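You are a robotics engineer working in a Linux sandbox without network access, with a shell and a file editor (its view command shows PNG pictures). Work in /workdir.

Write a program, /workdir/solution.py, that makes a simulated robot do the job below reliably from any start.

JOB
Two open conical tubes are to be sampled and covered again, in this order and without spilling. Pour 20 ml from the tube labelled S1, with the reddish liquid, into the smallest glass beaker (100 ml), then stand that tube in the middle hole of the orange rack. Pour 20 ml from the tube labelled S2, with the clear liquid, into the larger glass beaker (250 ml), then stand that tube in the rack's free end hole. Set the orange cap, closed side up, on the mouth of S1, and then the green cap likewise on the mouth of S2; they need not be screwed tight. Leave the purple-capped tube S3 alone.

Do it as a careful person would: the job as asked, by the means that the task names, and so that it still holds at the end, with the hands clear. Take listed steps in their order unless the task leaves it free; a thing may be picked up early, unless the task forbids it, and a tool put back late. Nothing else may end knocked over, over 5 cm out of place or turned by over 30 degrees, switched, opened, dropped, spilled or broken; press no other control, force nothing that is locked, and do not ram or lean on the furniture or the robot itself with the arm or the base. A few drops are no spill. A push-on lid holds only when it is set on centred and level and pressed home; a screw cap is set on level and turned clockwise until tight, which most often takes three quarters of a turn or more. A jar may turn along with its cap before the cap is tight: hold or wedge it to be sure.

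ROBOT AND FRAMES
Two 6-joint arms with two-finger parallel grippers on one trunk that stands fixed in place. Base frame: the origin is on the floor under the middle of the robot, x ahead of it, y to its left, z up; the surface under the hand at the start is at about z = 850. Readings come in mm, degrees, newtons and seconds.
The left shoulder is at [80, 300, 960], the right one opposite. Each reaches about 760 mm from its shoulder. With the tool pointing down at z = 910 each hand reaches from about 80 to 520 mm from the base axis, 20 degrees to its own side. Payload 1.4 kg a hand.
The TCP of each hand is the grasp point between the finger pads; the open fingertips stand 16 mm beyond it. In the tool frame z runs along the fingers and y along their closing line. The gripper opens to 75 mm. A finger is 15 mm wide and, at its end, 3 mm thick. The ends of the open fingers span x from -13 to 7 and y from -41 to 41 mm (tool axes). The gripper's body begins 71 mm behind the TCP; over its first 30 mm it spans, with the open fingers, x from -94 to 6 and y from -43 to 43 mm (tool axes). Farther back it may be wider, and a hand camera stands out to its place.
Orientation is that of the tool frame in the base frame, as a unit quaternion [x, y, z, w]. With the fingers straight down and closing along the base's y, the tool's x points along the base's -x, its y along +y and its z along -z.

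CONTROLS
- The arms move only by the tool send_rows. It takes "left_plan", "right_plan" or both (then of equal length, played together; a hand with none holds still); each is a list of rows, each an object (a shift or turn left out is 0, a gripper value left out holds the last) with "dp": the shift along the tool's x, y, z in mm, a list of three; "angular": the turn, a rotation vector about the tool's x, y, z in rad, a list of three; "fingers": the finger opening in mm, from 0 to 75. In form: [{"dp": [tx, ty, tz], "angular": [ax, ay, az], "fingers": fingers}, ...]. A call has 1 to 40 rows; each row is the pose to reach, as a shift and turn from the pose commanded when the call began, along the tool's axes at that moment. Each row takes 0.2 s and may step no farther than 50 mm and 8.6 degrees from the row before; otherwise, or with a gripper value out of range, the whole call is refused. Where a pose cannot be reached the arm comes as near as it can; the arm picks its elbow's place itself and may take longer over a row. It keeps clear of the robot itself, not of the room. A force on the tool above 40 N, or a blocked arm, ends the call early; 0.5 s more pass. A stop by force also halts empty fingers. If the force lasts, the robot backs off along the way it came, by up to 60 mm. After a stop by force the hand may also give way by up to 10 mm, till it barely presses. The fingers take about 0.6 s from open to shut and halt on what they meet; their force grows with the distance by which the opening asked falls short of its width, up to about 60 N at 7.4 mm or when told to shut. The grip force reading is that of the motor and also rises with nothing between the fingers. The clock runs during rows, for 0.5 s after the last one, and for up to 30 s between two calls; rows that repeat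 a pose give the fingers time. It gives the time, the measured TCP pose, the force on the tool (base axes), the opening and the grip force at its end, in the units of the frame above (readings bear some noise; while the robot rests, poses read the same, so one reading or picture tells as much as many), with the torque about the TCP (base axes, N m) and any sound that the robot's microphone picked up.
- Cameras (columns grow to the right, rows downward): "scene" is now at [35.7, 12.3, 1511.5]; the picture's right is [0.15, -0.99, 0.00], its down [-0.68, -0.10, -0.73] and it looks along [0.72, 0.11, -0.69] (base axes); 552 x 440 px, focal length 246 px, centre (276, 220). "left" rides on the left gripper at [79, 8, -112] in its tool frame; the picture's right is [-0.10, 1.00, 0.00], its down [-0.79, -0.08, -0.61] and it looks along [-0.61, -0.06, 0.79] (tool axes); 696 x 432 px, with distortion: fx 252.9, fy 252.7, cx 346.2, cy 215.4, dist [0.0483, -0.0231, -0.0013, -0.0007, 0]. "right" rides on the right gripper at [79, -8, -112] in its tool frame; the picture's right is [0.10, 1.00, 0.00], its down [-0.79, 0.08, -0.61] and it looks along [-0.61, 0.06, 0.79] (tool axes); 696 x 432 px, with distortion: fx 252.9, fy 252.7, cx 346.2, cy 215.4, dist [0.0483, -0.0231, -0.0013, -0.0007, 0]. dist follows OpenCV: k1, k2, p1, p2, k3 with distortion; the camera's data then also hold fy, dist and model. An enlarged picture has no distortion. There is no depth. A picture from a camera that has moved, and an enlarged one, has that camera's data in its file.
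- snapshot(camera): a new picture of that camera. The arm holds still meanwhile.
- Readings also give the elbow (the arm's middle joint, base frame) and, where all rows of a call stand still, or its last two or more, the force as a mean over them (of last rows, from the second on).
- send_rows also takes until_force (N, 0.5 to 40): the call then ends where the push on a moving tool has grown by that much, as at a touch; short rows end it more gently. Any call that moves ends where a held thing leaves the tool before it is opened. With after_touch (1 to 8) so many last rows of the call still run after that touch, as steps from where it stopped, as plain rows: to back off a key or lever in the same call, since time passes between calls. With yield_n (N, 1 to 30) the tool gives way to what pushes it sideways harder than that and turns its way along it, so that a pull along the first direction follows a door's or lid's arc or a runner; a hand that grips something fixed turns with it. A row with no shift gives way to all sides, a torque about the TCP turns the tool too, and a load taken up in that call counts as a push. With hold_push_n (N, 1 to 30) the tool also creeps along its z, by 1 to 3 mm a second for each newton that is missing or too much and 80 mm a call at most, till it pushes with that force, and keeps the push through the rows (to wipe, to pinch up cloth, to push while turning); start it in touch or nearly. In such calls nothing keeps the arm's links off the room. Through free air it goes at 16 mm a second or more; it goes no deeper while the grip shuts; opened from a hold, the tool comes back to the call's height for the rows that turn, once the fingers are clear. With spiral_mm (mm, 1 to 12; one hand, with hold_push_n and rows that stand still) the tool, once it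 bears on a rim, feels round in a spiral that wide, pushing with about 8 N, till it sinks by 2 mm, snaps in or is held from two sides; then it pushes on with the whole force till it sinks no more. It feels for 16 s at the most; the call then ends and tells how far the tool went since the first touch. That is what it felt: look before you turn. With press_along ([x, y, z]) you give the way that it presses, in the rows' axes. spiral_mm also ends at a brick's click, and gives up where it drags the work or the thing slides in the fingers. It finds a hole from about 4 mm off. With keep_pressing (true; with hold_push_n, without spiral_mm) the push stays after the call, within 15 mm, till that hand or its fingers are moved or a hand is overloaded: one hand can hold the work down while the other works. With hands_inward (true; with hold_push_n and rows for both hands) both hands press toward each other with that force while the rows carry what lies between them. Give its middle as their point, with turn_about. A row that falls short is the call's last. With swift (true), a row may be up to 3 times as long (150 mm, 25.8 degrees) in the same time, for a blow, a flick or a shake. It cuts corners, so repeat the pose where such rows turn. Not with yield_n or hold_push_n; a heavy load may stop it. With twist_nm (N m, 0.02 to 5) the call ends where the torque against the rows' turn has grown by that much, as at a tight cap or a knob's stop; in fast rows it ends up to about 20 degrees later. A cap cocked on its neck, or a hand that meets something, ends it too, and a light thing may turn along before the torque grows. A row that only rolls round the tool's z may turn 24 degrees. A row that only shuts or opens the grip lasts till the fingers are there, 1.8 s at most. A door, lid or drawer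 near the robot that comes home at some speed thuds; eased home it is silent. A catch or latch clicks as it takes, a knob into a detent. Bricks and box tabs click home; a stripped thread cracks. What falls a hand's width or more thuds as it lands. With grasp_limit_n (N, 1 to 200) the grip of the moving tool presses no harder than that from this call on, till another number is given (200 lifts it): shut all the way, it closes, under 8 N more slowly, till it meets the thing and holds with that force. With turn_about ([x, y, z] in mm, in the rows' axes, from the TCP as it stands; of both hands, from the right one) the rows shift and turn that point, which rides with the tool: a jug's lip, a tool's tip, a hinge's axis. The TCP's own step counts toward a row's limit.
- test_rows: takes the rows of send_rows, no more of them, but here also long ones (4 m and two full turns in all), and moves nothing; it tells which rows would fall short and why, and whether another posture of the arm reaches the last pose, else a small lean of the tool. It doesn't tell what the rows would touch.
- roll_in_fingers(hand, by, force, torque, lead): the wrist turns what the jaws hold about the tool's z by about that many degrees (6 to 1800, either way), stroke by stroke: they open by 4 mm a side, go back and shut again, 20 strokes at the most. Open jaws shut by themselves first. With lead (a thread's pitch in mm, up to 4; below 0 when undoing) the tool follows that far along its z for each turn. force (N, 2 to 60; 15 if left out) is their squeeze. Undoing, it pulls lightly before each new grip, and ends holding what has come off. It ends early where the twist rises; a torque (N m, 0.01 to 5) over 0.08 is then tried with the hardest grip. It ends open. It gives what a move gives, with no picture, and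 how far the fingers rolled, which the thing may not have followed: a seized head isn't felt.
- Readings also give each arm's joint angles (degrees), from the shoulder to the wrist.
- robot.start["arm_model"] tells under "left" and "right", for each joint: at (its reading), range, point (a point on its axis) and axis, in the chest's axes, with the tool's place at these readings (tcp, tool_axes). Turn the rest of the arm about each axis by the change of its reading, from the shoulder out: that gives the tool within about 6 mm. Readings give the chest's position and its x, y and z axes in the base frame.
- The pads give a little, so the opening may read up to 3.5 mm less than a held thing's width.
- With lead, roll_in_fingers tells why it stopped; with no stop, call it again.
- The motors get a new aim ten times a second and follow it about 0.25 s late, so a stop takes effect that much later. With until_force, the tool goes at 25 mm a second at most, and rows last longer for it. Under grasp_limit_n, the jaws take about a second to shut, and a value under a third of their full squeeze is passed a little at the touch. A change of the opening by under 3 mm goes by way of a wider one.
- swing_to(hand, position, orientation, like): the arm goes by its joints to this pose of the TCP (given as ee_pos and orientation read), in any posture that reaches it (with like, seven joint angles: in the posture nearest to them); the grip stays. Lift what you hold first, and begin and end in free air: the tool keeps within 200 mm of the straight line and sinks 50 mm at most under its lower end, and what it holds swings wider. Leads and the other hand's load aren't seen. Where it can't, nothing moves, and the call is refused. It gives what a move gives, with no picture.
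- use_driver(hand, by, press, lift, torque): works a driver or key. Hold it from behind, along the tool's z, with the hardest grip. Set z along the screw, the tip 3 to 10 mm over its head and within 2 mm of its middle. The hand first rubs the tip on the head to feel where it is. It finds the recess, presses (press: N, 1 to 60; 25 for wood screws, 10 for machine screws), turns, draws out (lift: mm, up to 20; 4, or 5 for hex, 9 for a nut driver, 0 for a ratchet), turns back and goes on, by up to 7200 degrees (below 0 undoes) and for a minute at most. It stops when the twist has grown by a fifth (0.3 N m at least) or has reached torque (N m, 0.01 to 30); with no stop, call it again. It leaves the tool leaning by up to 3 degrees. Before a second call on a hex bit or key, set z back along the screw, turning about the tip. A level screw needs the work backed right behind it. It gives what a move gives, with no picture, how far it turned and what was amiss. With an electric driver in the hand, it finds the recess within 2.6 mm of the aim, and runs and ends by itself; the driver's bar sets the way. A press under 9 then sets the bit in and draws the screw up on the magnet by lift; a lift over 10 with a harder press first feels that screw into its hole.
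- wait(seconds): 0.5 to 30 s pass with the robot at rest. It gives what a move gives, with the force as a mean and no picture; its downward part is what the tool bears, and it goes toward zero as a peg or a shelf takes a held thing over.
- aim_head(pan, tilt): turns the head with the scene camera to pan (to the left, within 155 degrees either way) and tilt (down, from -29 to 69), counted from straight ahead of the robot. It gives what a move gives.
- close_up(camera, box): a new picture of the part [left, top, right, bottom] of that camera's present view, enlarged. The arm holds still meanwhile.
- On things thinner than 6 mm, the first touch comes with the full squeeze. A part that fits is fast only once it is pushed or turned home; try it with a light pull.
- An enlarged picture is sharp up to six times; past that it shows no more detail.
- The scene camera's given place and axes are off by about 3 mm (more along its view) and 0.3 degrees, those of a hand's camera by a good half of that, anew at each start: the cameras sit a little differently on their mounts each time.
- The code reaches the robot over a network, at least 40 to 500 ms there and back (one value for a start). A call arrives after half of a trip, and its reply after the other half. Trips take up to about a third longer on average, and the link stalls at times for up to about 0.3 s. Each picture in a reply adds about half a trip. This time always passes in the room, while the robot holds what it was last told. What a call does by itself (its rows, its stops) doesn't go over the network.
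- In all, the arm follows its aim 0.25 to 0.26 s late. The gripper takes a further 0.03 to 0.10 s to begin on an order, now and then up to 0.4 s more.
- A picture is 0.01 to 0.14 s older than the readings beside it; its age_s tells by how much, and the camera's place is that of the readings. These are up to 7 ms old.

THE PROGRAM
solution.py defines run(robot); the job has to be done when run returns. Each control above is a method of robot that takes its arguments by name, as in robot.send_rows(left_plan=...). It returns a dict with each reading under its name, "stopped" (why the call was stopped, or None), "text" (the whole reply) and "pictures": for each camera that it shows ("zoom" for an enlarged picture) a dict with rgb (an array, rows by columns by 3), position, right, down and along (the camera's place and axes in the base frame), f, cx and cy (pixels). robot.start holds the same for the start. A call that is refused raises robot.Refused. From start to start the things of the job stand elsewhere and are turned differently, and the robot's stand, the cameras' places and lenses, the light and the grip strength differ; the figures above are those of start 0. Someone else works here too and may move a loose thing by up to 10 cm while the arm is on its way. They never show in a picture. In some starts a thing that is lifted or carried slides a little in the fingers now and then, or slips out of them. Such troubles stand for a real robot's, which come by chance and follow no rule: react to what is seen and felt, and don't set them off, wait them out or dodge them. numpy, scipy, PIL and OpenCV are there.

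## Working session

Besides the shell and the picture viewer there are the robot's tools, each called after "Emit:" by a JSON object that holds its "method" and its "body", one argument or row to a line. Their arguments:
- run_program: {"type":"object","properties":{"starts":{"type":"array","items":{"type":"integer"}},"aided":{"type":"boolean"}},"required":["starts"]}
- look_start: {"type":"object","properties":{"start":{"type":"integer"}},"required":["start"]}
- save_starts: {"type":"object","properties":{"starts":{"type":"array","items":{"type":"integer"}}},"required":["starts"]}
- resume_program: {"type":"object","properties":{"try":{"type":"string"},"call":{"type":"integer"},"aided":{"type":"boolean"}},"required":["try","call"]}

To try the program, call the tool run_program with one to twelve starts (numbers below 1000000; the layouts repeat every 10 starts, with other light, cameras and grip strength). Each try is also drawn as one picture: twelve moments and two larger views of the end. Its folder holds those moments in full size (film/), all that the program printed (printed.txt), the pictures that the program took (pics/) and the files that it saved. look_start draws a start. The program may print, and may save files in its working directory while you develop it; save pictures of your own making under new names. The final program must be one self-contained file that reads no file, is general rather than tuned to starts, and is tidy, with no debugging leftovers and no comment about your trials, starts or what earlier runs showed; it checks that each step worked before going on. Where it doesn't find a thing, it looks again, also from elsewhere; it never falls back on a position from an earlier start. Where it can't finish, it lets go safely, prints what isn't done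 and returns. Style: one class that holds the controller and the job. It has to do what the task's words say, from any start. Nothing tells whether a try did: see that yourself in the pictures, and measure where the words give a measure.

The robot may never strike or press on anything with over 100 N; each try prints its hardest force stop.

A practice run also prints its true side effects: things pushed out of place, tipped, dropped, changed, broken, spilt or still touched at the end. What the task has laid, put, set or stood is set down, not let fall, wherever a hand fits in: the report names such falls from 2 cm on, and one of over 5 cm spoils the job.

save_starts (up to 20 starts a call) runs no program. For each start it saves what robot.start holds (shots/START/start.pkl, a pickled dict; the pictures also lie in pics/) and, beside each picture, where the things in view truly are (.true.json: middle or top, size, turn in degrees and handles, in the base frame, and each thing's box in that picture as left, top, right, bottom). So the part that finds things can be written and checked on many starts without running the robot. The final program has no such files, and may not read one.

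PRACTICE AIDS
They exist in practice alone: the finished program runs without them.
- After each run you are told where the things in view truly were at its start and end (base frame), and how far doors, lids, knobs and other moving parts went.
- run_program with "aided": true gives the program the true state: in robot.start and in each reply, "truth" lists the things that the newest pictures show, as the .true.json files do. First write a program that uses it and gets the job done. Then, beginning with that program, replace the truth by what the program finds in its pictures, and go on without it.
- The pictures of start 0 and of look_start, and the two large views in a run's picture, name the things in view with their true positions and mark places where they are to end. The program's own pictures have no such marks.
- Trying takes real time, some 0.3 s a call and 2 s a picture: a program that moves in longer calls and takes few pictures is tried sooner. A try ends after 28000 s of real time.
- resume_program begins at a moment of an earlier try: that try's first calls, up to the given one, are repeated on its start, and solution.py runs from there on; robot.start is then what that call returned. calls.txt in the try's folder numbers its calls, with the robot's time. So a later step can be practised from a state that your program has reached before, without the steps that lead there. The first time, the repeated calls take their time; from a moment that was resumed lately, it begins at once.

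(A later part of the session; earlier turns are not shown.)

```bash
cd /workdir && cat dev/p3_arm.py
```

```text
class Trouble(Exception):
    """A step that did not work out."""


class Job:
    def __init__(self, robot):
        self.robot, self.reading = robot, robot.start
        self.views = {name: make_view(picture) for name, picture in robot.start["pictures"].items()}
        self.arms = {hand: self.new_arm(hand) for hand in SIDE}
        self.rack = None
        self.loose = {}                 # name: pose, of what stands on the bench
        self.racked = {"S3": -84}       # name: hole, of the tubes in the rack
        self.capped = {}                # cap: the tube that it is on

    # ------------------------------------------------------------ the arms' true poses

    def new_arm(self, hand):
        """What is known of an arm. errors: joint offsets, base shift, camera shift and camera turn."""
        q = self.joints(hand)
        read = pose(self.reading[hand + "_ee_pos"], Rotation.from_quat(self.reading[hand + "_orientation"]).as_matrix())
        return SimpleNamespace(start=q, aim=q, lag=np.zeros(6), lead=np.array([-FRICTION, FRICTION]), errors=np.zeros(15),
                               sightings=[], mount=inverse(read) @ self.views[hand].frame, load=None, hold=None)

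    def joints(self, hand):
        """The joint readings, made finer by the tool's position, which is read with more digits."""
        q = np.array(self.reading[hand + "_joint angles"], float)[[0, 1, 3, 4, 5, 6]]
        if hand == "left":
            q = q * [-1, 1, 1, 1, -1, -1] + [0, 0, 0, 0, 180, 0]
        places = place(tool_pose(hand, q + 0.01 * np.eye(7, 6, -1)))
        slopes = (places[1:] - places[0]) / 0.01
        return q + slopes @ np.linalg.solve(slopes.T @ slopes + 4 * np.eye(3), self.reading[hand + "_ee_pos"] - places[0])

    def true_pose(self, hand, q, lag, errors):
        return shifted(tool_pose(hand, q + errors[:6] + sag(q) + BACKLASH * lag), errors[6:9])

    def tool(self, hand):
        return self.true_pose(hand, self.joints(hand), self.arms[hand].lag, self.arms[hand].errors)

    def joints_for(self, hand, tool):
        """The joint readings at which the tool truly has this pose."""
        errors = self.arms[hand].errors
        q = joint_angles(hand, shifted(tool, -errors[6:9])) - errors[:6]
        return q - sag(q)

    def mount(self, hand, errors):
        return shifted(self.arms[hand].mount, errors[9:12]) @ from_step(np.r_[0, 0, 0, errors[12:]])

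    def learn_arm(self, hand):
        """Fits the arm's errors to all that its camera has seen of the rack."""
        arm = self.arms[hand]
        q, lag, seen, root = (np.array(part) for part in zip(*arm.sightings))

        def misses(errors):
            steps = to_step(inverse(self.true_pose(hand, q, lag, errors) @ self.mount(hand, errors) @ seen) @ self.rack)
            at_start = place(self.true_pose(hand, arm.start, 0, errors) - tool_pose(hand, arm.start))
            return np.r_[np.einsum("nij,ni->nj", root, steps).ravel(), errors[:6] / [0.7, 0.7, 0.7, 3, 2, 3],
                         at_start / [6, 6, 3], errors[9:12] / 1.7, errors[12:] / 0.2]

        for _ in range(4):
            miss = misses(arm.errors)
            slopes = np.column_stack([(misses(arm.errors + 1e-3 * axis) - miss) / 1e-3 for axis in np.eye(15)])
            arm.errors = arm.errors - np.linalg.lstsq(slopes, miss, rcond=None)[0]

    def sight_rack(self, hand):
        """Finds the rack in the hand's camera and learns from it where the hand truly is."""
        arm, view = self.arms[hand], self.look(hand)
        guess = self.rack if len(arm.sightings) > 1 else swivel_onto_rack(view, self.rack, 4 if arm.sightings else 9)
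        fit = fit_rack(view, guess, [15, 15, 15, 4, 4, 4], 10)
        if fit and fit.share > 0.4:
            lever = np.eye(6)
            lever[:3, 3:] = np.radians(np.cross(np.eye(3), carry(inverse(fit.frame), place(view.frame))))
            noise = inverse(fit.weight + 1e-4 * np.eye(6)) + lever @ np.diag([0.5] * 3 + [0.1] * 3) ** 2 @ lever.T
            arm.sightings.append((self.joints(hand), arm.lag, inverse(view.frame) @ fit.frame, np.linalg.cholesky(inverse(noise))))
            self.learn_arm(hand)

    def calibrate(self, hand):
        """Shows the rack to the hand's camera from six poses, and makes sure that it has stayed in place."""
        arm, side = self.arms[hand], SIDE[hand]
        for _ in range(3):
            rack, arm.sightings = self.rack, []
            for x, y, z, yaw, pitch, roll in ((-110, 130, 190, 0, 62, 0), (-70, 60, 190, -25, 66, -35),
                                              (-40, 100, 230, 0, 45, -70), (-130, 90, 190, 10, 30, 0),
                                              (-90, 130, 220, -10, 40, 65), (-90, 110, 210, 15, 45, 0)):
                point = place(rack) + [x, side * y, z]
                tool = pose(point, heading(self.bearing(hand, point) + side * yaw, pitch, side * roll))
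                if self.reaches(hand, tool):
                    self.move(hand, tool)
                    self.sight_rack(hand)
            self.park(hand)
            self.find_rack()
            if len(arm.sightings) >= 4 and np.linalg.norm(place(self.rack) - place(rack)) < 2:
                return
        raise Trouble(f"the {hand} hand's camera does not make out the rack")

    # ------------------------------------------------------------ moving

    def play(self, hand, aims, fingers=None, **options):
        """Sends the arm through these joint aims, one to a row."""
        arm = self.arms[hand]
        for first in range(0, len(aims), 40):
            part = np.array(aims[first:first + 40])
            steps = to_step(inverse(tool_pose(hand, arm.aim)) @ tool_pose(hand, part))
            rows = [{"dp": step[:3].tolist(), "angular": np.radians(step[3:]).tolist()} for step in steps]
            if fingers is not None:
                rows[0]["fingers"] = float(fingers)
            before = self.joints(hand)
            self.reading = self.robot.send_rows(**{hand + "_plan": rows}, **options)
            arm.aim, q = part[-1], self.joints(hand)
            arm.lag = np.where(np.abs(q - before) > 0.08, np.clip(q - arm.aim, -0.6, 0.6), arm.lag)
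            if self.reading["stopped"] or np.abs(q - arm.aim).max() > 6:
                arm.aim = q
                raise Trouble(f"the {hand} arm stopped short ({self.reading['stopped']})")

    def reaches(self, hand, tools):
        return joint_room(self.joints_for(hand, tools)).min() > 0

    def follow(self, hand, tools, fingers=None):
        """Moves the tool through true poses, with each joint's aim ahead by what its friction takes."""
        if not self.reaches(hand, tools):
            raise Trouble(f"a pose is out of the {hand} arm's reach")
        arm, now = self.arms[hand], self.joints(hand)
        aims, mark, way = [], self.joints_for(hand, self.tool(hand)), np.zeros(6)
        for q in self.joints_for(hand, tools):
            moving = np.abs(q - mark) > 0.07
            way, mark = np.where(moving, np.sign(q - mark), way), np.where(moving, q, mark)
            aims.append(np.where(way == 0, arm.aim, q + np.where(way > 0, arm.lead[1], arm.lead[0]) * (1 + BACKLASH)))
        self.play(hand, aims + aims[-1:], fingers)
        lead, moved = arm.aim - self.joints(hand), (self.joints(hand) - now) * way > 0.25
        for joint in np.flatnonzero(moved):
            known = arm.lead[int(way[joint] > 0)]
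            known[joint] += 0.5 * np.clip(lead[joint] - known[joint], -0.3, 0.3)

    def move(self, hand, target, mm=30, degrees=6, fingers=None):
        self.follow(hand, between(self.tool(hand), target, mm, degrees), fingers)

    def slopes(self, hand, point):
        """How a point that rides with the tool moves for one degree of each joint."""
        places = carry(tool_pose(hand, self.joints(hand) + 0.01 * np.eye(7, 6, -1)), [point])[:, 0]
        return (places[1:] - places[0]) / 0.01

    def nudge(self, hand, change, rows=2):
        """Turns some joints a little; the others get aims at which their friction holds them still."""
        arm, q = self.arms[hand], self.joints(hand)
        (back, forth), lead = arm.lead, arm.aim - q
        lead = np.select([change > 0, change < 0], [np.maximum(lead, forth), np.minimum(lead, back)], (back + forth) / 2)
        self.play(hand, np.linspace(arm.aim, q + change + lead, rows)[1:].tolist() + [q + change + lead])

    def settle(self, hand, target, point=(0, 0, 0), mm=1.0):
        """Brings a point that rides with the tool to where a target pose has it.

        The joints stick and slip, so as few as can do it take part: one each for sideways, up and ahead.
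        """
        for attempt in range(10):
            miss, slopes = carry(target, point) - carry(self.tool(hand), point), self.slopes(hand, point)
            if np.linalg.norm(miss * [1, 1, 0.6]) < mm * (1 + attempt / 15):
                return
            for used in ([PAN, SHOULDER, PITCH], [ROLL, SHOULDER, PITCH]):
                turns = np.linalg.solve(slopes[used].T, miss)
                if abs(turns[0]) > 0.25:
                    break
            change = np.zeros(6)
            change[used] = np.clip(turns, -1.5, 1.5) * (np.abs(turns) * np.linalg.norm(slopes[used], axis=1) > 0.55 * mm)
            self.nudge(hand, change)

    def dip(self, hand, point, mm):
        """Lowers a point that rides with the tool by the shoulder alone, which keeps it on its line."""
        self.nudge(hand, np.eye(6)[SHOULDER] * mm / -self.slopes(hand, point)[SHOULDER, 2], 3 + int(mm / 2))

    def rise(self, hand, mm=15):
        """Straight up to the height at which hand and load clear everything."""
        tool = self.tool(hand)
        if place(tool)[2] < TRAVEL - 30:
            self.move(hand, at_travel(tool), mm)

    def park(self, hand):
        self.rise(hand)
        self.move(hand, pose((345, 340 * SIDE[hand], TRAVEL), heading(0, 56)), 25 if self.arms[hand].load else 35)

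    def grip(self, hand, opening, **options):
        self.play(hand, [self.arms[hand].aim] * 4, opening, **options)

    def holds(self, hand):
        return abs(self.reading[hand + "_grip_width"] + 1 - 2 * SHAPES[self.arms[hand].load].radius) < 3.5

    # ------------------------------------------------------------ looking

    def look(self, camera, around=None, margin=0.2):
        """A picture with the camera's true pose; enlarged to the points in around, if there are any."""
        wide = self.views[camera]
        if camera in SIDE:
            wide.frame = self.tool(camera) @ self.mount(camera, self.arms[camera].errors)
        if around is None:
            view = self.views[camera] = make_view(self.robot.snapshot(camera=camera)["pictures"][camera])
        else:
            size, pixels = np.array(wide.rgb.shape[1::-1]), project(wide, around)
            half = size * np.clip((np.ptp(pixels, axis=0) / size).max() * (1 + margin), 1 / 6, 0.95) / 2
            middle = np.clip((pixels.min(0) + pixels.max(0)) / 2, half, size - half)
            part = np.r_[middle - half, middle + half].round().astype(int).tolist()
            view = make_view(self.robot.close_up(camera=camera, box=part)["pictures"]["zoom"], wide.bench)
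        if camera in SIDE:
            view.frame = wide.frame
        return view

    def find_rack(self):
        """Finds the rack with the head's camera. Its y points from the end with S3 to the other."""
        for pan in (None, 12, -12, 0):
            if pan is not None:
                self.reading = self.robot.aim_head(pan=pan, tilt=48)
            known = self.rack if pan is None else None
            guess = rough_rack(self.look("scene")) if known is None else known
            if guess is None:
                continue
            view = self.look("scene", carry(guess, box((-36, -110, 0), (36, 110, 120))))
            fit = fit_rack(view, guess, [15, 15, 0.01, 0.01, 0.01, 10], 25 if known is None else 8)
            if fit and fit.share > 0.4:
                ends = [fit.frame, fit.frame @ pose(rotation=turn(Z, 180))]
                cap = pose((0, self.racked["S3"], RACK_FLOOR + TUBE_HEIGHT - 9))
                self.rack = max(ends, key=lambda end: home_in([view], PURPLE_CAP, end @ cap, SLIDE, 8)[1])
                return
        raise Trouble("the rack is not to be seen")

    def spot(self, camera, name, frame, reach=12):
        """Whether a camera sees a thing standing about there; if so, its place is noted."""
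        shape = SHAPES[name]
        found, score = home_in([self.look(camera, extent(shape, frame), 0.4)], shape, frame, SLIDE, reach)
        if score > 0.35:
            self.loose[name] = found
        return score > 0.35

    def hunt(self, camera, name):
        """Searches the bench for a thing."""
        shape = SHAPES[name]
        parts = [box((345, y - 150, BENCH), (720, y + 150, BENCH + 80)) for y in (-170, 0, 170)]
        views = [self.look(camera, part, 0) for part in parts] if camera == "scene" else [self.look(camera)]

        def taken(spots):
            return gaps(spots + Z, self.posts([name]), self.rack) < shape.radius - 6
        frame, score = max((search(view, shape, taken) for view in views), key=lambda found: found[1])
        return score > 0.15 and self.spot(camera, name, frame)

    def survey(self, *needed):
        """Brings the places of all things up to date. For those needed now the hands' cameras search too."""
        self.find_rack()
        away = [arm.load for arm in self.arms.values()] + [*self.racked, *self.capped]
        lost = [name for name in SHAPES if name not in away
                and not (name in self.loose and self.spot("scene", name, self.loose[name]))]
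        last = {name: self.loose.pop(name) for name in lost if name in self.loose}
        for name in lost:
            found = self.hunt("scene", name)
            for hand in SIDE:
                if name in needed and not found:
                    self.move(hand, pose((400, 170 * SIDE[hand], TRAVEL + 30), heading(-10 * SIDE[hand], 62)))
                    found = self.hunt(hand, name)
                    self.park(hand)
            if not found and name in last:
                self.loose[name] = last[name]
            if not found and name in needed:
                raise Trouble(f"{name} is not to be seen")
```

```bash
cd /workdir && cat dev/p4_plan.py dev/p5_job.py
```

```text
    # ------------------------------------------------------------ planning

    def hole(self, offset):
        """The pose of a tube that stands in a hole of the rack."""
        return self.rack @ pose((0, offset, RACK_FLOOR))

    def posts(self, skip=()):
        """The things as upright cylinders: x, y, radius and the height of the top."""
        return ([(*place(frame)[:2], SHAPES[name].radius + 0.5, BENCH + SHAPES[name].height)
                 for name, frame in self.loose.items() if name not in skip]
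                + [(*place(self.hole(offset))[:2], CAP_RADIUS, BENCH + 123)
                   for name, offset in self.racked.items() if name not in skip])

    def room(self, hand, tools, opening, skip=(), hold=None):
        """For each pose, the least gap in mm between the arm, with the tube it holds, and the things."""
        q = self.joints_for(hand, tools)
        reach = joint_room(q)
        balls = hand_balls(hand, opening)
        if hold is not None:
            balls = np.vstack([balls, np.column_stack([carry(hold, tube_balls()[:, :3]), tube_balls()[:, 3]])])
        middles, radii = arm_balls(hand, tools, np.nan_to_num(q))
        points, radii = np.concatenate([carry(tools, balls[:, :3]), middles], -2), np.r_[balls[:, 3], radii]
        gap = (gaps(points, self.posts(skip), self.rack) - radii).min(-1)
        return np.where(reach < 3, -100, np.minimum(gap, 4 * reach))

    def bearing(self, hand, point):
        away = point - arm_base(hand)
        return np.degrees(np.arctan2(away[1], away[0]))

    def plan_reach(self, hand, point, hold, opening, skip, offsets=np.arange(-60, 61, 5.0)):
        """The best way to face an upright thing at a point, coming from above: its worth and the tool's pose."""
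        tools = pose(point, turn(Z, self.bearing(hand, point) + offsets)) @ inverse(hold)
        rises = np.array([0, 25, 50, 90, TRAVEL - place(tools[0])[2]])
        room = self.room(hand, pose(rises[:, None, None] * Z) @ tools, opening, skip).min(0)
        worth = np.minimum(room, 22) - 0.06 * np.abs(offsets)
        return worth.max(), tools[worth.argmax()]

    def plan_pour(self, hand, name, beaker, hold):
        """The best way to pour into a beaker: its worth, and the spot, yaw and side for pouring_poses."""
        rim = carry(self.loose[beaker], SHAPES[beaker].height * Z)
        tilts, offsets = np.array([0, 15, 30, 42, 52, 60, 66, 72, 78, 83, 88]), np.arange(-48, 49, 8.0)
        best = (-np.inf, None)
        for side in (-72, -64, -56, -48, 48, 56, 64, 72):
            dry = stream_gap(hand, hold, side)
            for height in (20, 28, 38, 50):
                ways = [(rim + height * Z, self.bearing(hand, rim) + offset, side) for offset in offsets]
                tools = np.array([pouring_poses(hold, *way, tilts) for way in ways])
                room = np.minimum(self.room(hand, tools, 2 * TUBE_RADIUS, [name, beaker], hold).min(1),
                                  self.room(hand, tools, 2 * TUBE_RADIUS, [name], hold).min(1) + 8)
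                worth = np.minimum(room, 18) - 0.04 * np.abs(offsets) - 0.15 * (height - 20) - 1.5 * max(0, 11 - dry)
                if worth.max() > best[0]:
                    best = worth.max(), ways[worth.argmax()]
        return best

    def plan_watch(self, hand, point, yaw):
        """A pose from which a free hand sees a point, as nearly as it can at a right angle to the heading yaw."""
        yaws = np.arange(-100, 101, 5.0)
        tools = pose(point * [1, 1, 0] + (BENCH + 205) * Z - turn(Z, yaws) @ (135 * X), heading(yaws, 50))
        worth = np.minimum(joint_room(self.joints_for(hand, tools)), 12) - 0.1 * np.abs(yaws - yaw + 90 * SIDE[hand])
        return tools[worth.argmax()]

    # ------------------------------------------------------------ picking up

    def pick_up(self, name, grip):
        """Takes a thing from the bench and gives the hand that has it."""
        doubted = None
        for _ in range(6):
            self.survey(name)
            point = place(self.loose[name])
            plans = {hand: self.plan_reach(hand, point, grip.hold, grip.opening, [name]) for hand in SIDE}
            hand = max(SIDE, key=lambda hand: min(plans[hand][0], 8) + 0.02 * SIDE[hand] * point[1])
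            worth, tool = plans[hand]
            if worth < -2:
                raise Trouble(f"there is no room to take {name}")
            sure = doubted is not None and np.linalg.norm(point - doubted) < 3
            self.move(hand, at_travel(tool), fingers=grip.opening)
            if not self.close_in(hand, name, grip, tool, sure):
                doubted = point
            elif self.take(hand, name, grip):
                return hand
            self.park(hand)
        raise Trouble(f"{name} could not be picked up")

    def close_in(self, hand, name, grip, tool, sure):
        """Brings the open fingers down round a thing, unless their camera no longer sees it there."""
        point = place(self.loose[name])
        for height, mm in ((grip.above, 20), (grip.above / 2, 10), (0, 8)):
            self.move(hand, shifted(tool, height * Z), mm)
            self.settle(hand, shifted(tool, height * Z), mm=1)
            if not self.spot(hand, name, pose(point), 10) and not sure:
                return False
            tool, point = shifted(tool, place(self.loose[name]) - point), place(self.loose[name])
        self.settle(hand, tool, mm=0.8)
        return True

    def take(self, hand, name, grip):
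        """Shuts the fingers on a thing and lifts it. Tells whether it came along."""
        arm = self.arms[hand]
        arm.load, arm.hold = name, inverse(self.tool(hand)) @ pose(place(self.loose[name]), upright(self.tool(hand) @ grip.hold)[:3, :3])
        arm.hold[1, 3] = 0
        self.grip(hand, 0, grasp_limit_n=grip.force)
        self.grip(hand, None)
        if self.holds(hand):
            self.move(hand, shifted(self.tool(hand), 12 * Z), 3)
            self.rise(hand, 12)
        if self.holds(hand):
            return True
        self.let_go(hand, grip.opening)
        return False

    def let_go(self, hand, opening=56):
        self.grip(hand, opening)
        self.arms[hand].load = None

    def check_hold(self, hand):
        """Parks the hand and sees how its load now sits in the fingers. Gives the picture."""
        arm = self.arms[hand]
        self.park(hand)
        if not self.holds(hand):
            raise Trouble(f"{arm.load} has slipped out of the fingers")
        shape, tool = SHAPES[arm.load], self.tool(hand)
        self.look(hand)
        view = self.look(hand, extent(shape, tool @ arm.hold), 0.15)
        frame, score = home_in([view], shape, tool @ arm.hold, FREE, 4)
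        if score > 0.3:
            arm.hold = inverse(tool) @ frame
        return view

    # ------------------------------------------------------------ pouring

    def pour(self, hand, beaker, begin, end):
        """Tips the held tube over a beaker, slowly from the tilt begin to the tilt end, and rights it again."""
        arm, doubted = self.arms[hand], None

        def tip(start, stop, step):
            self.follow(hand, pouring_poses(arm.hold, *way, np.linspace(start, stop, 2 + int(abs(stop - start) / step))[1:]))

        for _ in range(5):
            self.survey(beaker)
            point = place(self.loose[beaker])
            worth, way = self.plan_pour(hand, arm.load, beaker, arm.hold)
            if worth < -12:
                raise Trouble(f"there is no room to pour into the {beaker}")
            self.move(hand, pouring_poses(arm.hold, *way, [0])[0], 20)
            tip(0, 56, 4)
            if self.spot(hand, beaker, pose(point), 10) or doubted is not None and np.linalg.norm(point - doubted) < 3:
                way = (way[0] + place(self.loose[beaker]) - point, *way[1:])
                tip(56, begin, 2)
                tip(begin, end, 0.4)
                self.reading = self.robot.wait(seconds=2)
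                self.poured(hand, end)
                tip(end, 0, 4)
                return
            doubted = point
            tip(56, 0, 4)
            self.park(hand)
        raise Trouble(f"the {beaker} does not stay in place")

    def poured(self, hand, end):
        pass

    def dispense(self, hand, beaker):
        name = self.arms[hand].load
        self.check_hold(hand)
        last = 72
        for tilt in {"S1": (82, 85), "S2": (80, 82.6)}[name]:
            self.pour(hand, beaker, last - 2, tilt)
            self.check_hold(hand)
            last = tilt

    # ------------------------------------------------------------ setting down, watched by both hands

    def rack_views(self, around):
        """Enlarged pictures from both hands, with the cameras' poses taken from the rack; None if it has moved."""
        views = {}
        for hand in SIDE:
            wide = self.look(hand)
            fit = fit_rack(wide, self.rack, [6, 6, 3, 0.7, 0.7, 1.5], 14)
            if not fit or np.linalg.norm(place(fit.frame) - place(self.rack)) > 12:
                return None
            views[hand] = self.look(hand, around)
            views[hand].frame = self.rack @ inverse(fit.frame) @ wide.frame
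        return views

    def reach_over(self, hand, goal, skip):
        """Brings a hand's load above a pose, and the other hand to where it sees both."""
        arm, other = self.arms[hand], OTHER[hand]
        worth, tool = self.plan_reach(hand, place(goal), arm.hold, 56, skip + [arm.load], -SIDE[hand] * np.arange(-20, 41, 5.0))
        if worth < -2:
            raise Trouble(f"there is no room to set {arm.load} down")
        self.move(hand, at_travel(tool), 20)
        self.move(other, self.plan_watch(other, place(goal), np.degrees(np.arctan2(tool[1, 2], tool[0, 2]))), fingers=75)
        return tool

    def line_up(self, hand, tool, goal, heights, tube=None):
        """Lowers the load, in steps, to just above a goal: a hole, or the mouth of the tube in a hole.

        Gives the tool pose that puts it on the goal, or None if things are not seen where they should be.
        """
        arm = self.arms[hand]
        shape = SHAPES[arm.load]
        for height in (*heights, heights[-1], heights[-1]):
            self.move(hand, shifted(tool, height * Z), 10)
            self.settle(hand, shifted(tool, height * Z), place(arm.hold))
            frame = self.tool(hand) @ arm.hold
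            views = self.rack_views(np.vstack([extent(shape, frame), goal - (10 if tube is None else 50) * Z]))
            if not views:
                return None
            own = views[hand].frame @ inverse(self.mount(hand, arm.errors))
            frame, score = home_in(views.values(), shape, own @ arm.hold, FREE, 4)
            if tube is not None:
                tube, seen = home_in(views.values(), TUBE_TOP, tube, SLIDE, 4)
                goal, score = carry(tube, TUBE_HEIGHT * Z), min(score, seen)
            if score < 0.2:
                return None
            arm.hold = inverse(own) @ frame
            now = self.tool(hand) @ arm.hold
            tool = shifted(upright(now), goal - place(frame)) @ inverse(arm.hold)
            self.lined(hand, frame, goal, score)
            if height == heights[-1] and np.linalg.norm((goal - place(frame))[:2]) < 0.7:
                break
        return tool

    def lined(self, hand, frame, goal, score):
        pass

    def lower(self, hand, tool, depth, mm):
        """Goes straight down from a tool pose. Tells how many mm the hand stayed behind."""
        self.move(hand, shifted(tool, -depth * Z), mm)
        return (place(self.tool(hand)) - place(tool))[2] + depth

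    def withdraw(self, hand):
        self.park(OTHER[hand])
        self.park(hand)

    def stand_in_rack(self, hand, offset):
        name = self.arms[hand].load
        for _ in range(5):
            self.survey()
            top = carry(self.rack, (0, offset, RACK_TOP))
            tool = self.reach_over(hand, self.hole(offset), [])
            tool = self.line_up(hand, shifted(tool, (RACK_TOP - RACK_FLOOR) * Z), top, (14, 4))
            if tool is not None and self.lower(hand, tool, 6, 2) < 3 and self.lower(hand, tool, RACK_TOP - RACK_FLOOR + 0.5, 5) < 5:
                self.let_go(hand)
                self.racked[name] = offset
                del self.loose[name]
                self.rise(hand, 10)
                self.withdraw(hand)
                return
            self.rise(hand, 8)
            self.withdraw(hand)
            self.check_hold(hand)
        raise Trouble(f"{name} does not go into the rack")

    def cover(self, cap, name):
        hand = self.pick_up(cap, CAP_GRIP)
        for _ in range(5):
            self.check_hold(hand)
            self.survey()
            tube = self.hole(self.racked[name])
            mouth = carry(tube, TUBE_HEIGHT * Z)
            tool = self.line_up(hand, self.reach_over(hand, pose(mouth), [name]), mouth, (16, 4), tube)
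            if tool is not None:
                for depth in (2, 4, 6, 8, 10):
                    if self.lower(hand, tool, depth, 2) > 2.5:
                        break
                self.let_go(hand)
                self.capped[cap] = name
                del self.loose[cap]
                self.rise(hand, 10)
                self.withdraw(hand)
                return
            self.withdraw(hand)
        raise Trouble(f"the {cap} could not be lined up with {name}")

    def run(self):
        for hand in SIDE:
            self.move(hand, shifted(self.tool(hand), 70 * Z))
            self.move(hand, pose((345, 340 * SIDE[hand], TRAVEL), heading(0, 56)))
        self.reading = self.robot.aim_head(pan=0, tilt=48)
        self.find_rack()
        for hand in SIDE:
            self.calibrate(hand)
        for name, beaker, offset in (("S1", "small beaker", 0), ("S2", "large beaker", 84)):
            hand = self.pick_up(name, TUBE_GRIP)
            self.dispense(hand, beaker)
            self.stand_in_rack(hand, offset)
        self.cover("orange cap", "S1")
        self.cover("green cap", "S2")


def run(robot):
    Job(robot).run()
```

```bash
cd /workdir && cat dev/dbg.py dev/e7.py dev/e8.py; cat tmp/lib.py tmp/show.py tmp/r.py; ls runs; ls runs/012*/ ; cat runs/012*/printed.txt | cut -c1-170 | head -150
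```

```text
# ======================= development only =======================
import pickle, sys, traceback
np.set_printoptions(precision=1,suppress=True,linewidth=170)
LOG=[]; J=[None]; VERB=[True]
def say(*a):
    if VERB[0]: print(f"{J[0].reading['time']:.0f}",*a)
class Spy:
    def __init__(s,r): s.r=r; s.start=r.start; s.truth=r.start.get('truth'); s.Refused=r.Refused; s.n=0
    def __getattr__(s,k):
        f=getattr(s.r,k)
        def g(**kw):
            s.n+=1; o=f(**kw); s.truth=o.get('truth',s.truth)
            if o.get('stopped') or 'ound' in o.get('text',''): print('   !!',s.n,k,o.get('stopped'),[l for l in o['text'].split('\n') if 'ound' in l])
            return o
        return g
def stack(): return '/'.join(f.name for f in traceback.extract_stack() if hasattr(Job,f.name) and f.name not in('run','look'))
_look=Job.look
def look(j,camera,around=None,margin=.2,tag=None):
    v=_look(j,camera,around,margin); v.call=j.robot.n
    LOG.append(dict(tag=tag or stack(),cam=camera,zoom=around is not None,view=v,model=v.frame,call=j.robot.n,time=j.reading['time'],truth=j.robot.truth,
        tool={h:j.tool(h) for h in SIDE},hold={h:j.arms[h].hold for h in SIDE},load={h:j.arms[h].load for h in SIDE},rack=j.rack,loose=dict(j.loose),fits=[]))
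    for e in LOG[:-8]: 
        if e['view'] is not None and not any(e['view'] is w for w in j.views.values()): e['view'].rgb=None; e['view'].blurs={}
    return v
Job.look=look
def near(p,name=None):
    c=[t for t in (J[0].robot.truth or []) if 'centre' in t and t['name'] in ((name,) if name else ('sample tube','beaker','tube cap'))]
    return min(c,key=lambda t:np.linalg.norm(np.array(t['centre'])-p)) if c else None
def off(shape,frame):
    p=carry(frame,[0,0,shape.height/2]); t=near(p,'sample tube' if shape.height>100 else 'beaker' if shape.height>50 else 'tube cap')
    return (p-t['centre'],t['tilt']) if t else ('','')
def sname(shape): return next((k for k,v in SHAPES.items() if v is shape),'top' if shape is TUBE_TOP else 'purple')
_home=home_in
def home_in(views,shape,frame,ways,reach):
    views=list(views); F,sc=_home(views,shape,frame,ways,reach); who=sys._getframe(1).f_code.co_name
    if who not in('<genexpr>','<lambda>'):
        e=next(e for e in LOG[::-1] if e['view'] is views[0]); e['fits'].append(dict(name=sname(shape),calls=[v.call for v in views],guess=frame,frame=F,score=sc))
        d=to_step(inverse(frame)@F)
        if e['cam']!='scene' or sc<.5 or np.abs(d).max()>2: say(e['call'],who,e['cam'][0],sname(shape),f'{sc:.2f}','d',d[:5 if len(ways)>3 else len(ways)],'err',*off(shape,F),f'{lean(F):.1f}' if len(ways)>3 else '')
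    return F,sc
_fit=fit_rack
def fit_rack(view,guess,spread,reach):
    f=_fit(view,guess,spread,reach); who=sys._getframe(1).f_code.co_name
    next(e for e in LOG[::-1] if e['view'] is view)['rackfit']=f and f.frame
    if f is None or who=='rack_views' or (who=='find_rack' and np.abs(to_step(inverse(guess)@f.frame)).max()>1): say(view.call,who,f and (f.count,round(f.share,2)),f and to_step(inverse(guess)@f.frame))
    return f
def wrap(name,show):
    f=getattr(Job,name)
    def g(j,*a,**k):
        r=f(j,*a,**k); show(j,r,*a,**k); return r
    setattr(Job,name,g)
wrap('calibrate',lambda j,r,h:say('calib',h,len(j.arms[h].sightings),j.arms[h].errors))
wrap('lower',lambda j,r,h,T,d,mm:say('lower',d,f'{r:.1f}',(carry(j.tool(h),place(j.arms[h].hold))-carry(T,place(j.arms[h].hold)))[:2],j.reading[h+'_wrist_force']))
wrap('take',lambda j,r,h,n,g:say('take',h,n,r,j.reading[h+'_grip_width'],j.reading[h+'_grasp_force']))
wrap('plan_pour',lambda j,r,*a:say('pour plan',f'{r[0]:.0f}',r[1]))
def dump():
    for e in LOG: e['view'].rgb=None; e['view'].blurs={}
    pickle.dump(LOG,open('log.pkl','wb'))
def run(robot):
    j=J[0]=Job(Spy(robot))
    try: j.run()
    finally: say('calls',j.robot.n); dump()
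def poured(j,h,end):
    F=j.tool(h)@j.arms[h].hold; j.look(h,extent(SHAPES[j.arms[h].load],F),tag='tipped'); say('tipped',end,f'{lean(F):.1f}',*off(SHAPES['S1'],F))
Job.poured=poured
Job.lined=lambda j,h,F,goal,sc: say('   lined',place(F)-goal)
_check=Job.check_hold
def check_hold(j,h):
    v=_check(j,h); a=j.arms[h]
    if a.load in('S1','S2'):
        for pitch in ((28,40,68) if a.load=='S2' else (40,)):
            j.move(h,pose((365,340*SIDE[h],1050),heading(0,pitch))); j.look(h,extent(SHAPES[a.load],j.tool(h)@a.hold),.15,tag=f'level {a.load} {pitch}')
        j.park(h)
    return v
Job.check_hold=check_hold
_close=Job.close_in
def close_in(j,h,name,grip,tool,sure):
    if name in('S1','S2'):
        p=place(j.loose[name]); yaw=np.degrees(np.arctan2(tool[1,2],tool[0,2]))
        j.move(h,pose(p*[1,1,0]+TRAVEL*Z-turn(Z,yaw)@(100*X),heading(yaw,56))); j.look(h,extent(SHAPES[name],j.loose[name]),.15,tag='above '+name); j.move(h,at_travel(tool))
    return _close(j,h,name,grip,tool,sure)
Job.close_in=close_in
def run(robot):
    j=J[0]=Job(Spy(robot)); rng=np.random.default_rng(1); np.set_printoptions(precision=2)
    for h in SIDE: j.move(h,shifted(j.tool(h),120*Z))
    for h,hold,z in (('right',TUBE_GRIP.hold,1030),('left',CAP_GRIP.hold,1020)):
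        if h=='left': j.park('right')
        T0=pose((0,0,0),turn(Z,-45*SIDE[h]))@inverse(hold); T0[:3,3]=(430,20*SIDE[h],z); p=place(hold)
        j.move(h,shifted(T0,30*Z))
        for k in range(7):
            j.move(h,shifted(T0,14*Z),10); T=shifted(T0,rng.normal(0,2,3)); j.move(h,T,10); n=j.robot.n
            e0=carry(j.tool(h),p)-carry(T,p); j.settle(h,T,p,.55); e1=carry(j.tool(h),p)-carry(T,p); n=j.robot.n-n
            j.dip(h,p,9); print(e0,n,e1,round(lean(j.tool(h)@hold),1),'dip',carry(j.tool(h),p)-carry(T,p))
    print(j.arms['right'].lead,j.arms['left'].lead)
import pickle,json,sys,glob,re,time
for f in ('p1_geom','p2_vision','p2c_glass','p2b_plan'): exec(open(f'/workdir/dev/{f}.py').read())
np.set_printoptions(precision=2,suppress=True,linewidth=170)
def load(run,pat='.'):
    run=glob.glob(f'/workdir/runs/*{run}*')[-1]
    L=pickle.load(open(f'{run}/log.pkl','rb')); out=[]
    F=sorted((p for p in glob.glob(f'{run}/pics/*.png') if not p.split('/')[-1].startswith('000')),key=lambda p:int(p.split('/')[-1].split('_')[0]))
    for k,e in enumerate(L):
        if 'call' not in e: 
            if 'view' in e: e['view'].rgb=e['view'].rgb.astype(np.float32); e['view'].blurs={}
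            out.append(e); continue
        e['label']=f"{e['call']} {e['cam']} {'z' if e['zoom'] else 'w'} {e['tag']} {[v for v in e['load'].values() if v]}"; e['run']=run
        if re.search(pat,e['label']):
            f=F[k:]
            e['view'].rgb=cv2.imread(f[0])[:,:,::-1].astype(np.float32); e['view'].blurs={}; out.append(e)
    return out
def canvas(v,s=2,gain=1): return cv2.resize(np.clip(255*(v.rgb[:,:,::-1]/255)**(1/gain),0,255).astype(np.uint8),None,fx=s,fy=s,interpolation=cv2.INTER_CUBIC)
def pts(im,uv,col=(255,0,0),s=2,r=1):
    for u in np.reshape(uv,(-1,2)): cv2.circle(im,(int(round((u[0]+.5)*s-.5)),int(round((u[1]+.5)*s-.5))),r,col,-1)
def poly(im,uv,col=(255,0,0),s=2,closed=False): cv2.polylines(im,[((uv+.5)*s*16-8).astype(np.int32)],closed,col,1,cv2.LINE_AA,4)
def grid(ims,n,sc=1,out='/workdir/tmp/m.png'):
    h=max(i.shape[0] for i in ims); w=max(i.shape[1] for i in ims); R=(len(ims)+n-1)//n
    m=np.zeros((R*h,n*w,3),np.uint8)
    for k,i in enumerate(ims): m[k//n*h:k//n*h+i.shape[0],k%n*w:k%n*w+i.shape[1]]=i
    cv2.imwrite(out,m if sc==1 else cv2.resize(m,None,fx=sc,fy=sc,interpolation=cv2.INTER_AREA))
def shape_of(n): return SHAPES.get(n) or (TUBE_TOP if n=='top' else PURPLE_CAP)
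def draw(v,shape,F,im,s,col=(0,255,0)): pts(im,project(v,carry(F,shape.edges(carry(inverse(F),place(v.frame)))[0])),col,s,1)
exec(open('/workdir/tmp/lib.py').read())
# RUN REGEX NCOLS SCALE [crop width] [nomarks]
run,pat=sys.argv[1:3]; n=int(sys.argv[3]); sc=float(sys.argv[4]); cw=int(sys.argv[5]) if len(sys.argv)>5 else 0
ALL=load(run,'^$'); ims=[]
fits=[f for e in pickle.load(open(glob.glob(f'/workdir/runs/*{run}*')[-1]+'/log.pkl','rb')) for f in e['fits']]
for e in load(run,pat):
    v=e['view']; im=canvas(v,sc) if sc>=1 else cv2.resize(canvas(v,1),None,fx=sc,fy=sc,interpolation=cv2.INTER_AREA)
    if len(sys.argv)<7:
        for f in fits:
            if e['call'] in f['calls']: draw(v,shape_of(f['name']),f['frame'],im,sc)
        if e.get('rackfit') is not None: pts(im,rack_outline(v,e['rackfit'])[1],(255,0,0),sc,1)
    if e['cam']!='scene': im=im[::-1,::-1].copy()
    if cw: a=int((im.shape[1]-cw*sc)/2); im=im[:,a:a+int(cw*sc)].copy()
    cv2.putText(im,f"{e['call']} {e['tag'].split('/')[-1]}",(4,14),0,0.5,(255,0,255),2); ims.append(im)
print(len(ims)); grid(ims,n)
exec(open('/workdir/tmp/lib.py').read())
L=load('012_start7',r"z (level S2 68|above|.*check_hold.*'S)")
ims=[]
for e in L:
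    v=e['view']; h=e['cam']; n='S1' if 'S1' in e['label'] else 'S2'
    G=e['loose'][n] if 'above' in e['tag'] else e['tool'][h]@e['hold'][h]
    F,sc=home_in([v],SHAPES[n],G,SHIFT if 'above' in e['tag'] else FREE,6)
    lv=liquid_level(v,F,22,95); print(e['label'][-40:],round(sc,2),round(lean(F),1),np.array(lv))
    im=canvas(v,1.3); out=turn(Z,np.arange(0,360,15))@X; out-=np.outer(out@F[2,:3]/F[2,2],Z)
    pts(im,project(v,carry(F,BORE*out+lv[0]*Z)),(0,255,255),1.3); draw(v,SHAPES[n],F,im,1.3); ims.append(im[::-1,::-1][:,330:580])
grid(ims,6)
002_start0
003_start0
004_start0
005_start0
006_start0
006_start1
006_start7
007_start7
008_start7
009_start7
010_start20
010_start21
010_start22
010_start23
010_start24
010_start25
010_start26
010_start28
010_start29
011_start7
012_start7
013_start7
014_start7
calls.txt
film
film.png
log.pkl
pics
printed.txt
solution.py
10 7 find_rack (172, 0.83) [-5.2  0.9 -0.  -0.  -0.   0.6]
35 calib left 6 [  1.   -0.5  -0.    1.1   0.4   2.4  -3.  -10.5  -3.    0.9   0.8   0.1  -0.2  -0.   -0. ]
61 calib right 6 [  0.6  -0.5  -0.1  -2.3   2.3  -5.1 -12.8   4.5  -1.1  -1.5  -0.9   0.5  -0.3   0.2   0.1]
83 67 spot r S1 0.41 d [1.6 0.9] err [-0.7 -0.8  0.5] 0 
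86 70 spot r S1 0.51 d [-1.  -0.1] err [-1.7 -0.8  0.5] 0 
89 72 spot r S1 0.60 d [-1.8  0.1] err [-3.5 -0.8  0.5] 0 
106 take right S1 True 28.0 33.6
109 85 check_hold r S1 0.59 d [ 1.1  0.4  0.3  0.1 -1.3] err [-6.4 -2.2  0.2] 27 26.6
114 pour plan 15 (array([ 585.6, -110.2,  958.5]), np.float64(19.856855125628485), -56)
125 97 spot r small beaker 0.60 d [-0.3  0.5] err [-3.7 -1.7 -0.8] 0 
138 tipped 82 82.2 [-3.8 -0.3  1.7] 83
147 105 check_hold r S1 0.54 d [ 4.6  0.4 -2.3 -0.5  1.6] err [-1.7 -1.2 -4.7] 27 28.5
152 111 spot s small beaker 0.32 d [ 0.3 -0.5] err [-3.4 -2.2 -0.8] 0 
152 118 spot s small beaker 0.33 d [-0.1  0.1] err [-3.4 -2.2 -0.8] 0 
158 121 spot l small beaker 0.58 d [0.2 0.3] err [-7.1  3.1 -0.8] 0 
162 pour plan 17 (array([ 581.9, -104.9,  948.5]), np.float64(20.495258593991984), 48)
171 125 spot r small beaker 0.23 d [ 3.2 -7.6] err [-3.9 -4.5 -0.8] 0 
179 130 spot s small beaker 0.32 d [ 3.8 -5.3] err [-3.4 -2.2 -0.8] 0 
179 137 spot s small beaker 0.32 d [-0.1  0.1] err [-3.4 -2.2 -0.8] 0 
185 140 spot l small beaker 0.58 d [0.1 0.4] err [-7.1  2.2 -0.8] 0 
188 pour plan 17 (array([ 581.9, -105.8,  948.5]), np.float64(20.414844662639062), 48)
197 144 spot r small beaker 0.25 d [ 3.4 -6.7] err [-3.7 -4.4 -0.8] 0 
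207 tipped 85 84.7 [ 0.6 -2.6 -2.8] 83
217 152 check_hold r S1 0.46 d [ 1.8 -0.9 -0.7 -2.8  3.9] err [ 1.5  1.1 -7.5] 28 32.2
222 158 spot s small beaker 0.33 d [ 3.7 -4.5] err [-3.4 -2.3 -0.8] 0 
222 165 spot s small beaker 0.32 d [-0.1  0.1] err [-3.4 -2.2 -0.8] 0 
243 175 rack_views (87, 0.69) [-1.1 -2.7 -2.5 -0.2  0.1 -0.2]
243 177 rack_views (93, 0.85) [-1.4 -1.3  0.4 -0.2 -0.2 -0.6]
243 176 line_up l S1 0.64 d [-5.4  0.8  2.5  3.9 -4.8] err [-2.6 -2.9 -0.8] 6 6.4
243    lined [-3.7 -0.  15.8]
252 186 rack_views (86, 0.68) [-1.4 -3.1 -2.6 -0.2  0.1 -0.3]
252 188 rack_views (127, 0.78) [-1.7 -1.7  0.9 -0.2 -0.1 -0.4]
252 187 line_up l S1 0.61 d [ 0.1  0.2  0.2 -0.  -0.1] err [-1.7 -2.3 -0.3] 1 0.3
252    lined [ 0.  -2.1  1.9]
262 197 rack_views (87, 0.71) [-1.3 -3.  -2.3 -0.2 -0.1 -0.3]
262 199 rack_views (118, 0.8) [-2.9 -0.2  0.7 -0.2 -0.1 -0.3]
262 198 line_up l S1 0.63 d [0.1 0.1 0.  0.1 0.2] err [-1.7 -2.3  0. ] 1 0.4
262    lined [ 1.1 -0.7  4.2]
272 208 rack_views (85, 0.71) [-1.2 -2.4 -2.2 -0.2 -0.2 -0.2]
272 210 rack_views (112, 0.77) [-2.8 -1.2  0.9 -0.3 -0.  -0.7]
272 209 line_up l S1 0.63 d [-0.9  0.1  0.2  0.1  0.4] err [-2.3 -2.8 -0.8] 1 0.4
272    lined [-0.6  1.7  4.4]
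276 lower 6 -2.2 [-1.7 -0.6] [-0.7, -0.7, 1.2]
280 lower 51.0 0.3 [ 0.8 -0.2] [-0.6, 0.1, 2.4]
292 220 spot s small beaker 0.32 d [ 3.7 -4.5] err [-3.4 -2.3 -0.8] 0 
292 227 spot s small beaker 0.32 d [-0.1  0.1] err [-3.4 -2.2 -0.8] 0 
309 236 spot l S2 0.44 d [-1.   3.1] err [-2.9 -1.2  0.5] 0 
313 240 spot l S2 0.51 d [ 1.7 -2.8] err [-1.2 -4.   0.5] 0 
320 246 spot l S2 0.49 d [-9.   2.5] err [-10.2  -1.5   0.5] 0 
337 take left S2 True 27.6 33.6
340 259 check_hold l S2 0.54 d [ 0.8  0.9 -2.2  1.1  3.2] err [-9.1 -4.6 -0.3] 28 31.7
350 268 spot s small beaker 0.33 d [ 3.7 -4.5] err [-3.4 -2.3 -0.8] 0 
350 275 spot s small beaker 0.32 d [-0.1  0.1] err [-3.4 -2.2 -0.8] 0 
350 pour plan 15 (array([647.4,  87.1, 983.5]), np.float64(-19.927183757488788), -72)
362 278 spot l large beaker 0.41 d [-3.4  7.4] err [-7.   3.5 -0.2] 0 
374 tipped 80 79.6 [-6.6  0.3  0.6] 77
383 286 check_hold l S2 0.53 d [ 3.7 -0.9 -1.  -0.9 -2.9] err [-9.5 -3.6 -0.4] 26 28.4
393 295 spot s small beaker 0.33 d [ 3.8 -4.5] err [-3.4 -2.3 -0.8] 0 
393 296 spot s large beaker 0.71 d [ 3.2 -7.2] err [-3.8 -3.7 -0.2] 0 
393 302 spot s small beaker 0.33 d [-0.1  0.1] err [-3.4 -2.2 -0.8] 0 
393 pour plan 15 (array([647.2,  87.3, 983.5]), np.float64(-19.9134502823333), -64)
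406 305 spot l large beaker 0.42 d [-2.3  6. ] err [-6.1  2.3 -0.2] 0 
416 tipped 82.6 82.2 [-7.2  0.7  1. ] 79
425 313 check_hold l S2 0.48 d [ 6.  -0.1  1.9 -0.3 -4.9] err [-10.9  -2.9   2.8] 19 23.0
435 322 spot s small beaker 0.32 d [ 3.8 -4.5] err [-3.4 -2.3 -0.8] 0 
435 323 spot s large beaker 0.69 d [ 2.4 -6.4] err [-3.7 -4.1 -0.2] 0 
435 329 spot s small beaker 0.33 d [-0.1  0. ] err [-3.4 -2.2 -0.8] 0 
455 339 rack_views (120, 0.76) [-0.4  0.2 -0.3 -0.1 -0.4  0.4]
455 341 rack_views (76, 0.66) [ 0.9  3.3 -1.   0.5  0.4  0.2]
455 340 line_up l S2 0.73 d [ 6.  -0.2 -2.5  0.2 -5. ] err [-2.8 -2.3  1. ] 3 4.3
455    lined [ 4.7 -2.2 10.3]
465 350 rack_views (125, 0.74) [-0.   0.9 -0.7  0.1 -0.4  0.3]
465 352 rack_views (78, 0.69) [ 1.2  3.4 -1.3  0.5  0.4  0.3]
465 351 line_up l S2 0.69 d [-0.4 -0.1 -0.  -0.1  0.4] err [-3.4 -2.2  0.4] 2 1.2
465    lined [-2.7  1.4  1.6]
474 361 rack_views (124, 0.73) [-0.5  0.2 -0.5 -0.1 -0.4  0.2]
474 363 rack_views (78, 0.69) [ 1.4  3.5 -1.1  0.4  0.3  0.3]
474 362 line_up l S2 0.68 d [ 0.3 -0.1  0.1 -0.1 -0.2] err [-3.3 -1.8  0.7] 1 0.8
474    lined [-2.2  1.4  1.9]
484 372 rack_views (125, 0.73) [-1.2 -0.6 -0.6 -0.  -0.4  0.2]
484 374 rack_views (81, 0.72) [ 1.2  3.5 -1.1  0.4  0.3  0.4]
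484 373 line_up l S2 0.71 d [ 0.3 -0.1  0.1 -0.1 -0.2] err [-3.2 -1.9  1.2] 2 1.0
484    lined [-2.3  1.6  0.4]
488 lower 6 1.1 [0.6 0.6] [-0.1, 0.8, 1.3]
491 lower 51.0 1.6 [ 0.2 -0.1] [0.2, 0.3, 2.2]
503 382 find_rack (134, 0.66) [ 1.2  1.  -0.   0.  -0.  -0.7]
503 383 spot s small beaker 0.32 d [ 3.7 -4.5] err [-3.4 -2.3 -0.8] 0 
503 390 spot s small beaker 0.33 d [-0.1  0.1] err [-3.4 -2.2 -0.8] 0 
519 399 spot l orange cap 0.43 d [-4.8  2. ] err [-5.8 -1.7 -0.2] 0 
526 405 spot l orange cap 0.41 d [-0.1  0.7] err [-5.8 -1.  -0.2] 0 
534 413 spot l orange cap 0.35 d [0.  0.7] err [-5.8 -0.3 -0.2] 0 
542 417 spot s small beaker 0.33 d [ 3.7 -4.5] err [-3.4 -2.3 -0.8] 0 
542 419 spot s orange cap 0.84 d [ 4.9 -2.7] err [-0.9 -3.7 -0.2] 0 
542 424 spot s small beaker 0.33 d [-0.1  0.1] err [-3.4 -2.2 -0.8] 0 
552 427 spot l orange cap 0.41 d [-4.9  2.7] err [-5.8 -1.  -0.2] 0 
554 429 spot l orange cap 0.39 d [0.3 1.3] err [-5.5  0.3 -0.2] 0 
562 437 spot l orange cap 0.35 d [-0.2 -0.1] err [-5.7  0.2 -0.2] 0 
581 take left orange cap True 34.1 14.1
584 450 check_hold l orange cap 0.70 d [ 4.2 -0.3  1.4 -0.   0.3] err [-9.6 -4.6 -1.4] 3 2.1
584 452 spot s small beaker 0.33 d [ 3.7 -4.5] err [-3.4 -2.3 -0.8] 0 
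584 458 spot s small beaker 0.33 d [-0.1  0.1] err [-3.4 -2.2 -0.8] 0 
605 468 rack_views (99, 0.74) [-0.8 -0.7 -0.7 -0.5  0.3  0.3]
605 470 rack_views (148, 0.8) [-1.3  1.8 -0.1  0.4  0.3  1. ]
605 469 line_up l orange cap 0.50 d [-0.4  0.   0.1  0.6  0.4] err [-2.8 -2.   1. ] 0 1.5
605 469 line_up l top 0.90 d [-0.5 -0.2] err [-1.5 -1.9  0.3] 0 
605    lined [-0.3  2.  17.4]
615 479 rack_views (104, 0.7) [-1.7 -2.2 -0.4 -0.3  0.3  0.3]
615 481 rack_views (149, 0.81) [-1.1  1.7 -0.2  0.4  0.3  1. ]
615 480 line_up l orange cap 0.55 d [ 0.2 -0.  -0.  -0.3 -0.1] err [-2.3 -1.7  0.7] 1 0.6
615 480 line_up l top 0.86 d [0.2 0.2] err [-1.3 -1.7  0.3] 0 
615    lined [2.  0.  4.1]
624 490 rack_views (107, 0.72) [-0.9 -1.  -0.6 -0.4  0.4  0.4]
624 492 rack_views (147, 0.8) [-1.2  2.1  0.1  0.4  0.2  1. ]
624 491 line_up l orange cap 0.53 d [-0.2 -0.   0.1  0.3 -0. ] err [-3.3 -1.5  0.6] 1 0.8
624 491 line_up l top 0.87 d [ 0. -0.] err [-1.3 -1.8  0.3] 0 
624    lined [-0.9 -0.7  7. ]
633 501 rack_views (109, 0.72) [-1.2 -2.2 -0.6 -0.5  0.3  0.3]
633 503 rack_views (146, 0.79) [-1.2  1.9  0.   0.3  0.3  0.9]
633 502 line_up l orange cap 0.50 d [ 0.2 -0.1 -0.1 -0.4 -0.1] err [-2.9 -1.1  1. ] 1 0.2
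633 502 line_up l top 0.85 d [0. 0.] err [-1.3 -1.7  0.3] 0 
633    lined [-0.6  1.6  2.4]
637 lower 2 3.8 [ 1.  -1.4] [-0.9, 1.2, 2.8]
648 511 spot s small beaker 0.33 d [ 3.8 -4.5] err [-3.4 -2.3 -0.8] 0 
648 517 spot s small beaker 0.33 d [-0.1  0.1] err [-3.4 -2.2 -0.8] 0 
658 522 spot l green cap 0.40 d [-7.8  1.7] err [-8.7 -2.5 -0.2] 0 
665 528 spot l green cap 0.38 d [-0.1  0.5] err [-8.8 -2.  -0.2] 0 
669 532 spot l green cap 0.39 d [-0.1 -1.4] err [-8.9 -3.4 -0.2] 0 
687 take left green cap True 33.9 14.7
690 545 check_hold l green cap 0.60 d [ 2.1 -0.3 -2.1  0.2 -0.3] err [-9.  -3.8 -1.7] 2 2.7
690 547 spot s small beaker 0.33 d [ 3.7 -4.5] err [-3.4 -2.3 -0.8] 0 
690 552 spot s small beaker 0.33 d [-0.1  0.1] err [-3.4 -2.2 -0.8] 0 
710 562 rack_views (133, 0.73) [-3.2 -1.9 -1.  -0.1  0.1  0.4]
710 564 rack_views (86, 0.76) [ 0.8  2.  -1.2  0.6  0.2  1. ]
710 563 line_up l green cap 0.47 d [-2.8 -0.2 -1.2 -1.5  3.8] err [-2.5 -1.1  1.6] 3 4.0
710 563 line_up l top 0.88 d [-0.6  0.3] err [-1.  -1.4  0.3] 0 
710    lined [ 1.   1.3 15. ]
720 573 rack_views (140, 0.73) [-2.2 -1.3 -0.4 -0.   0.2  0.4]
720 575 rack_views (85, 0.75) [ 0.7  2.1 -1.3  0.7  0.2  1. ]
720 574 line_up l green cap 0.45 d [ 0.6 -0.  -0.1 -0.5 -0.4] err [-1.9 -1.2  0.5] 1 1.1
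720 574 line_up l top 0.83 d [-0.6 -0.9] err [-1.6 -2.3  0.3] 0 
720    lined [-0.2 -0.   3. ]
723 lower 2 1.4 [-0.7  0.8] [-1.8, 1.0, -1.1]
725 lower 4 0.7 [-0.3 -0.1] [0.0, 0.3, 2.4]
726 lower 6 2.6 [ 1.2 -0.9] [1.7, 1.1, 3.8]
737 calls 583
```

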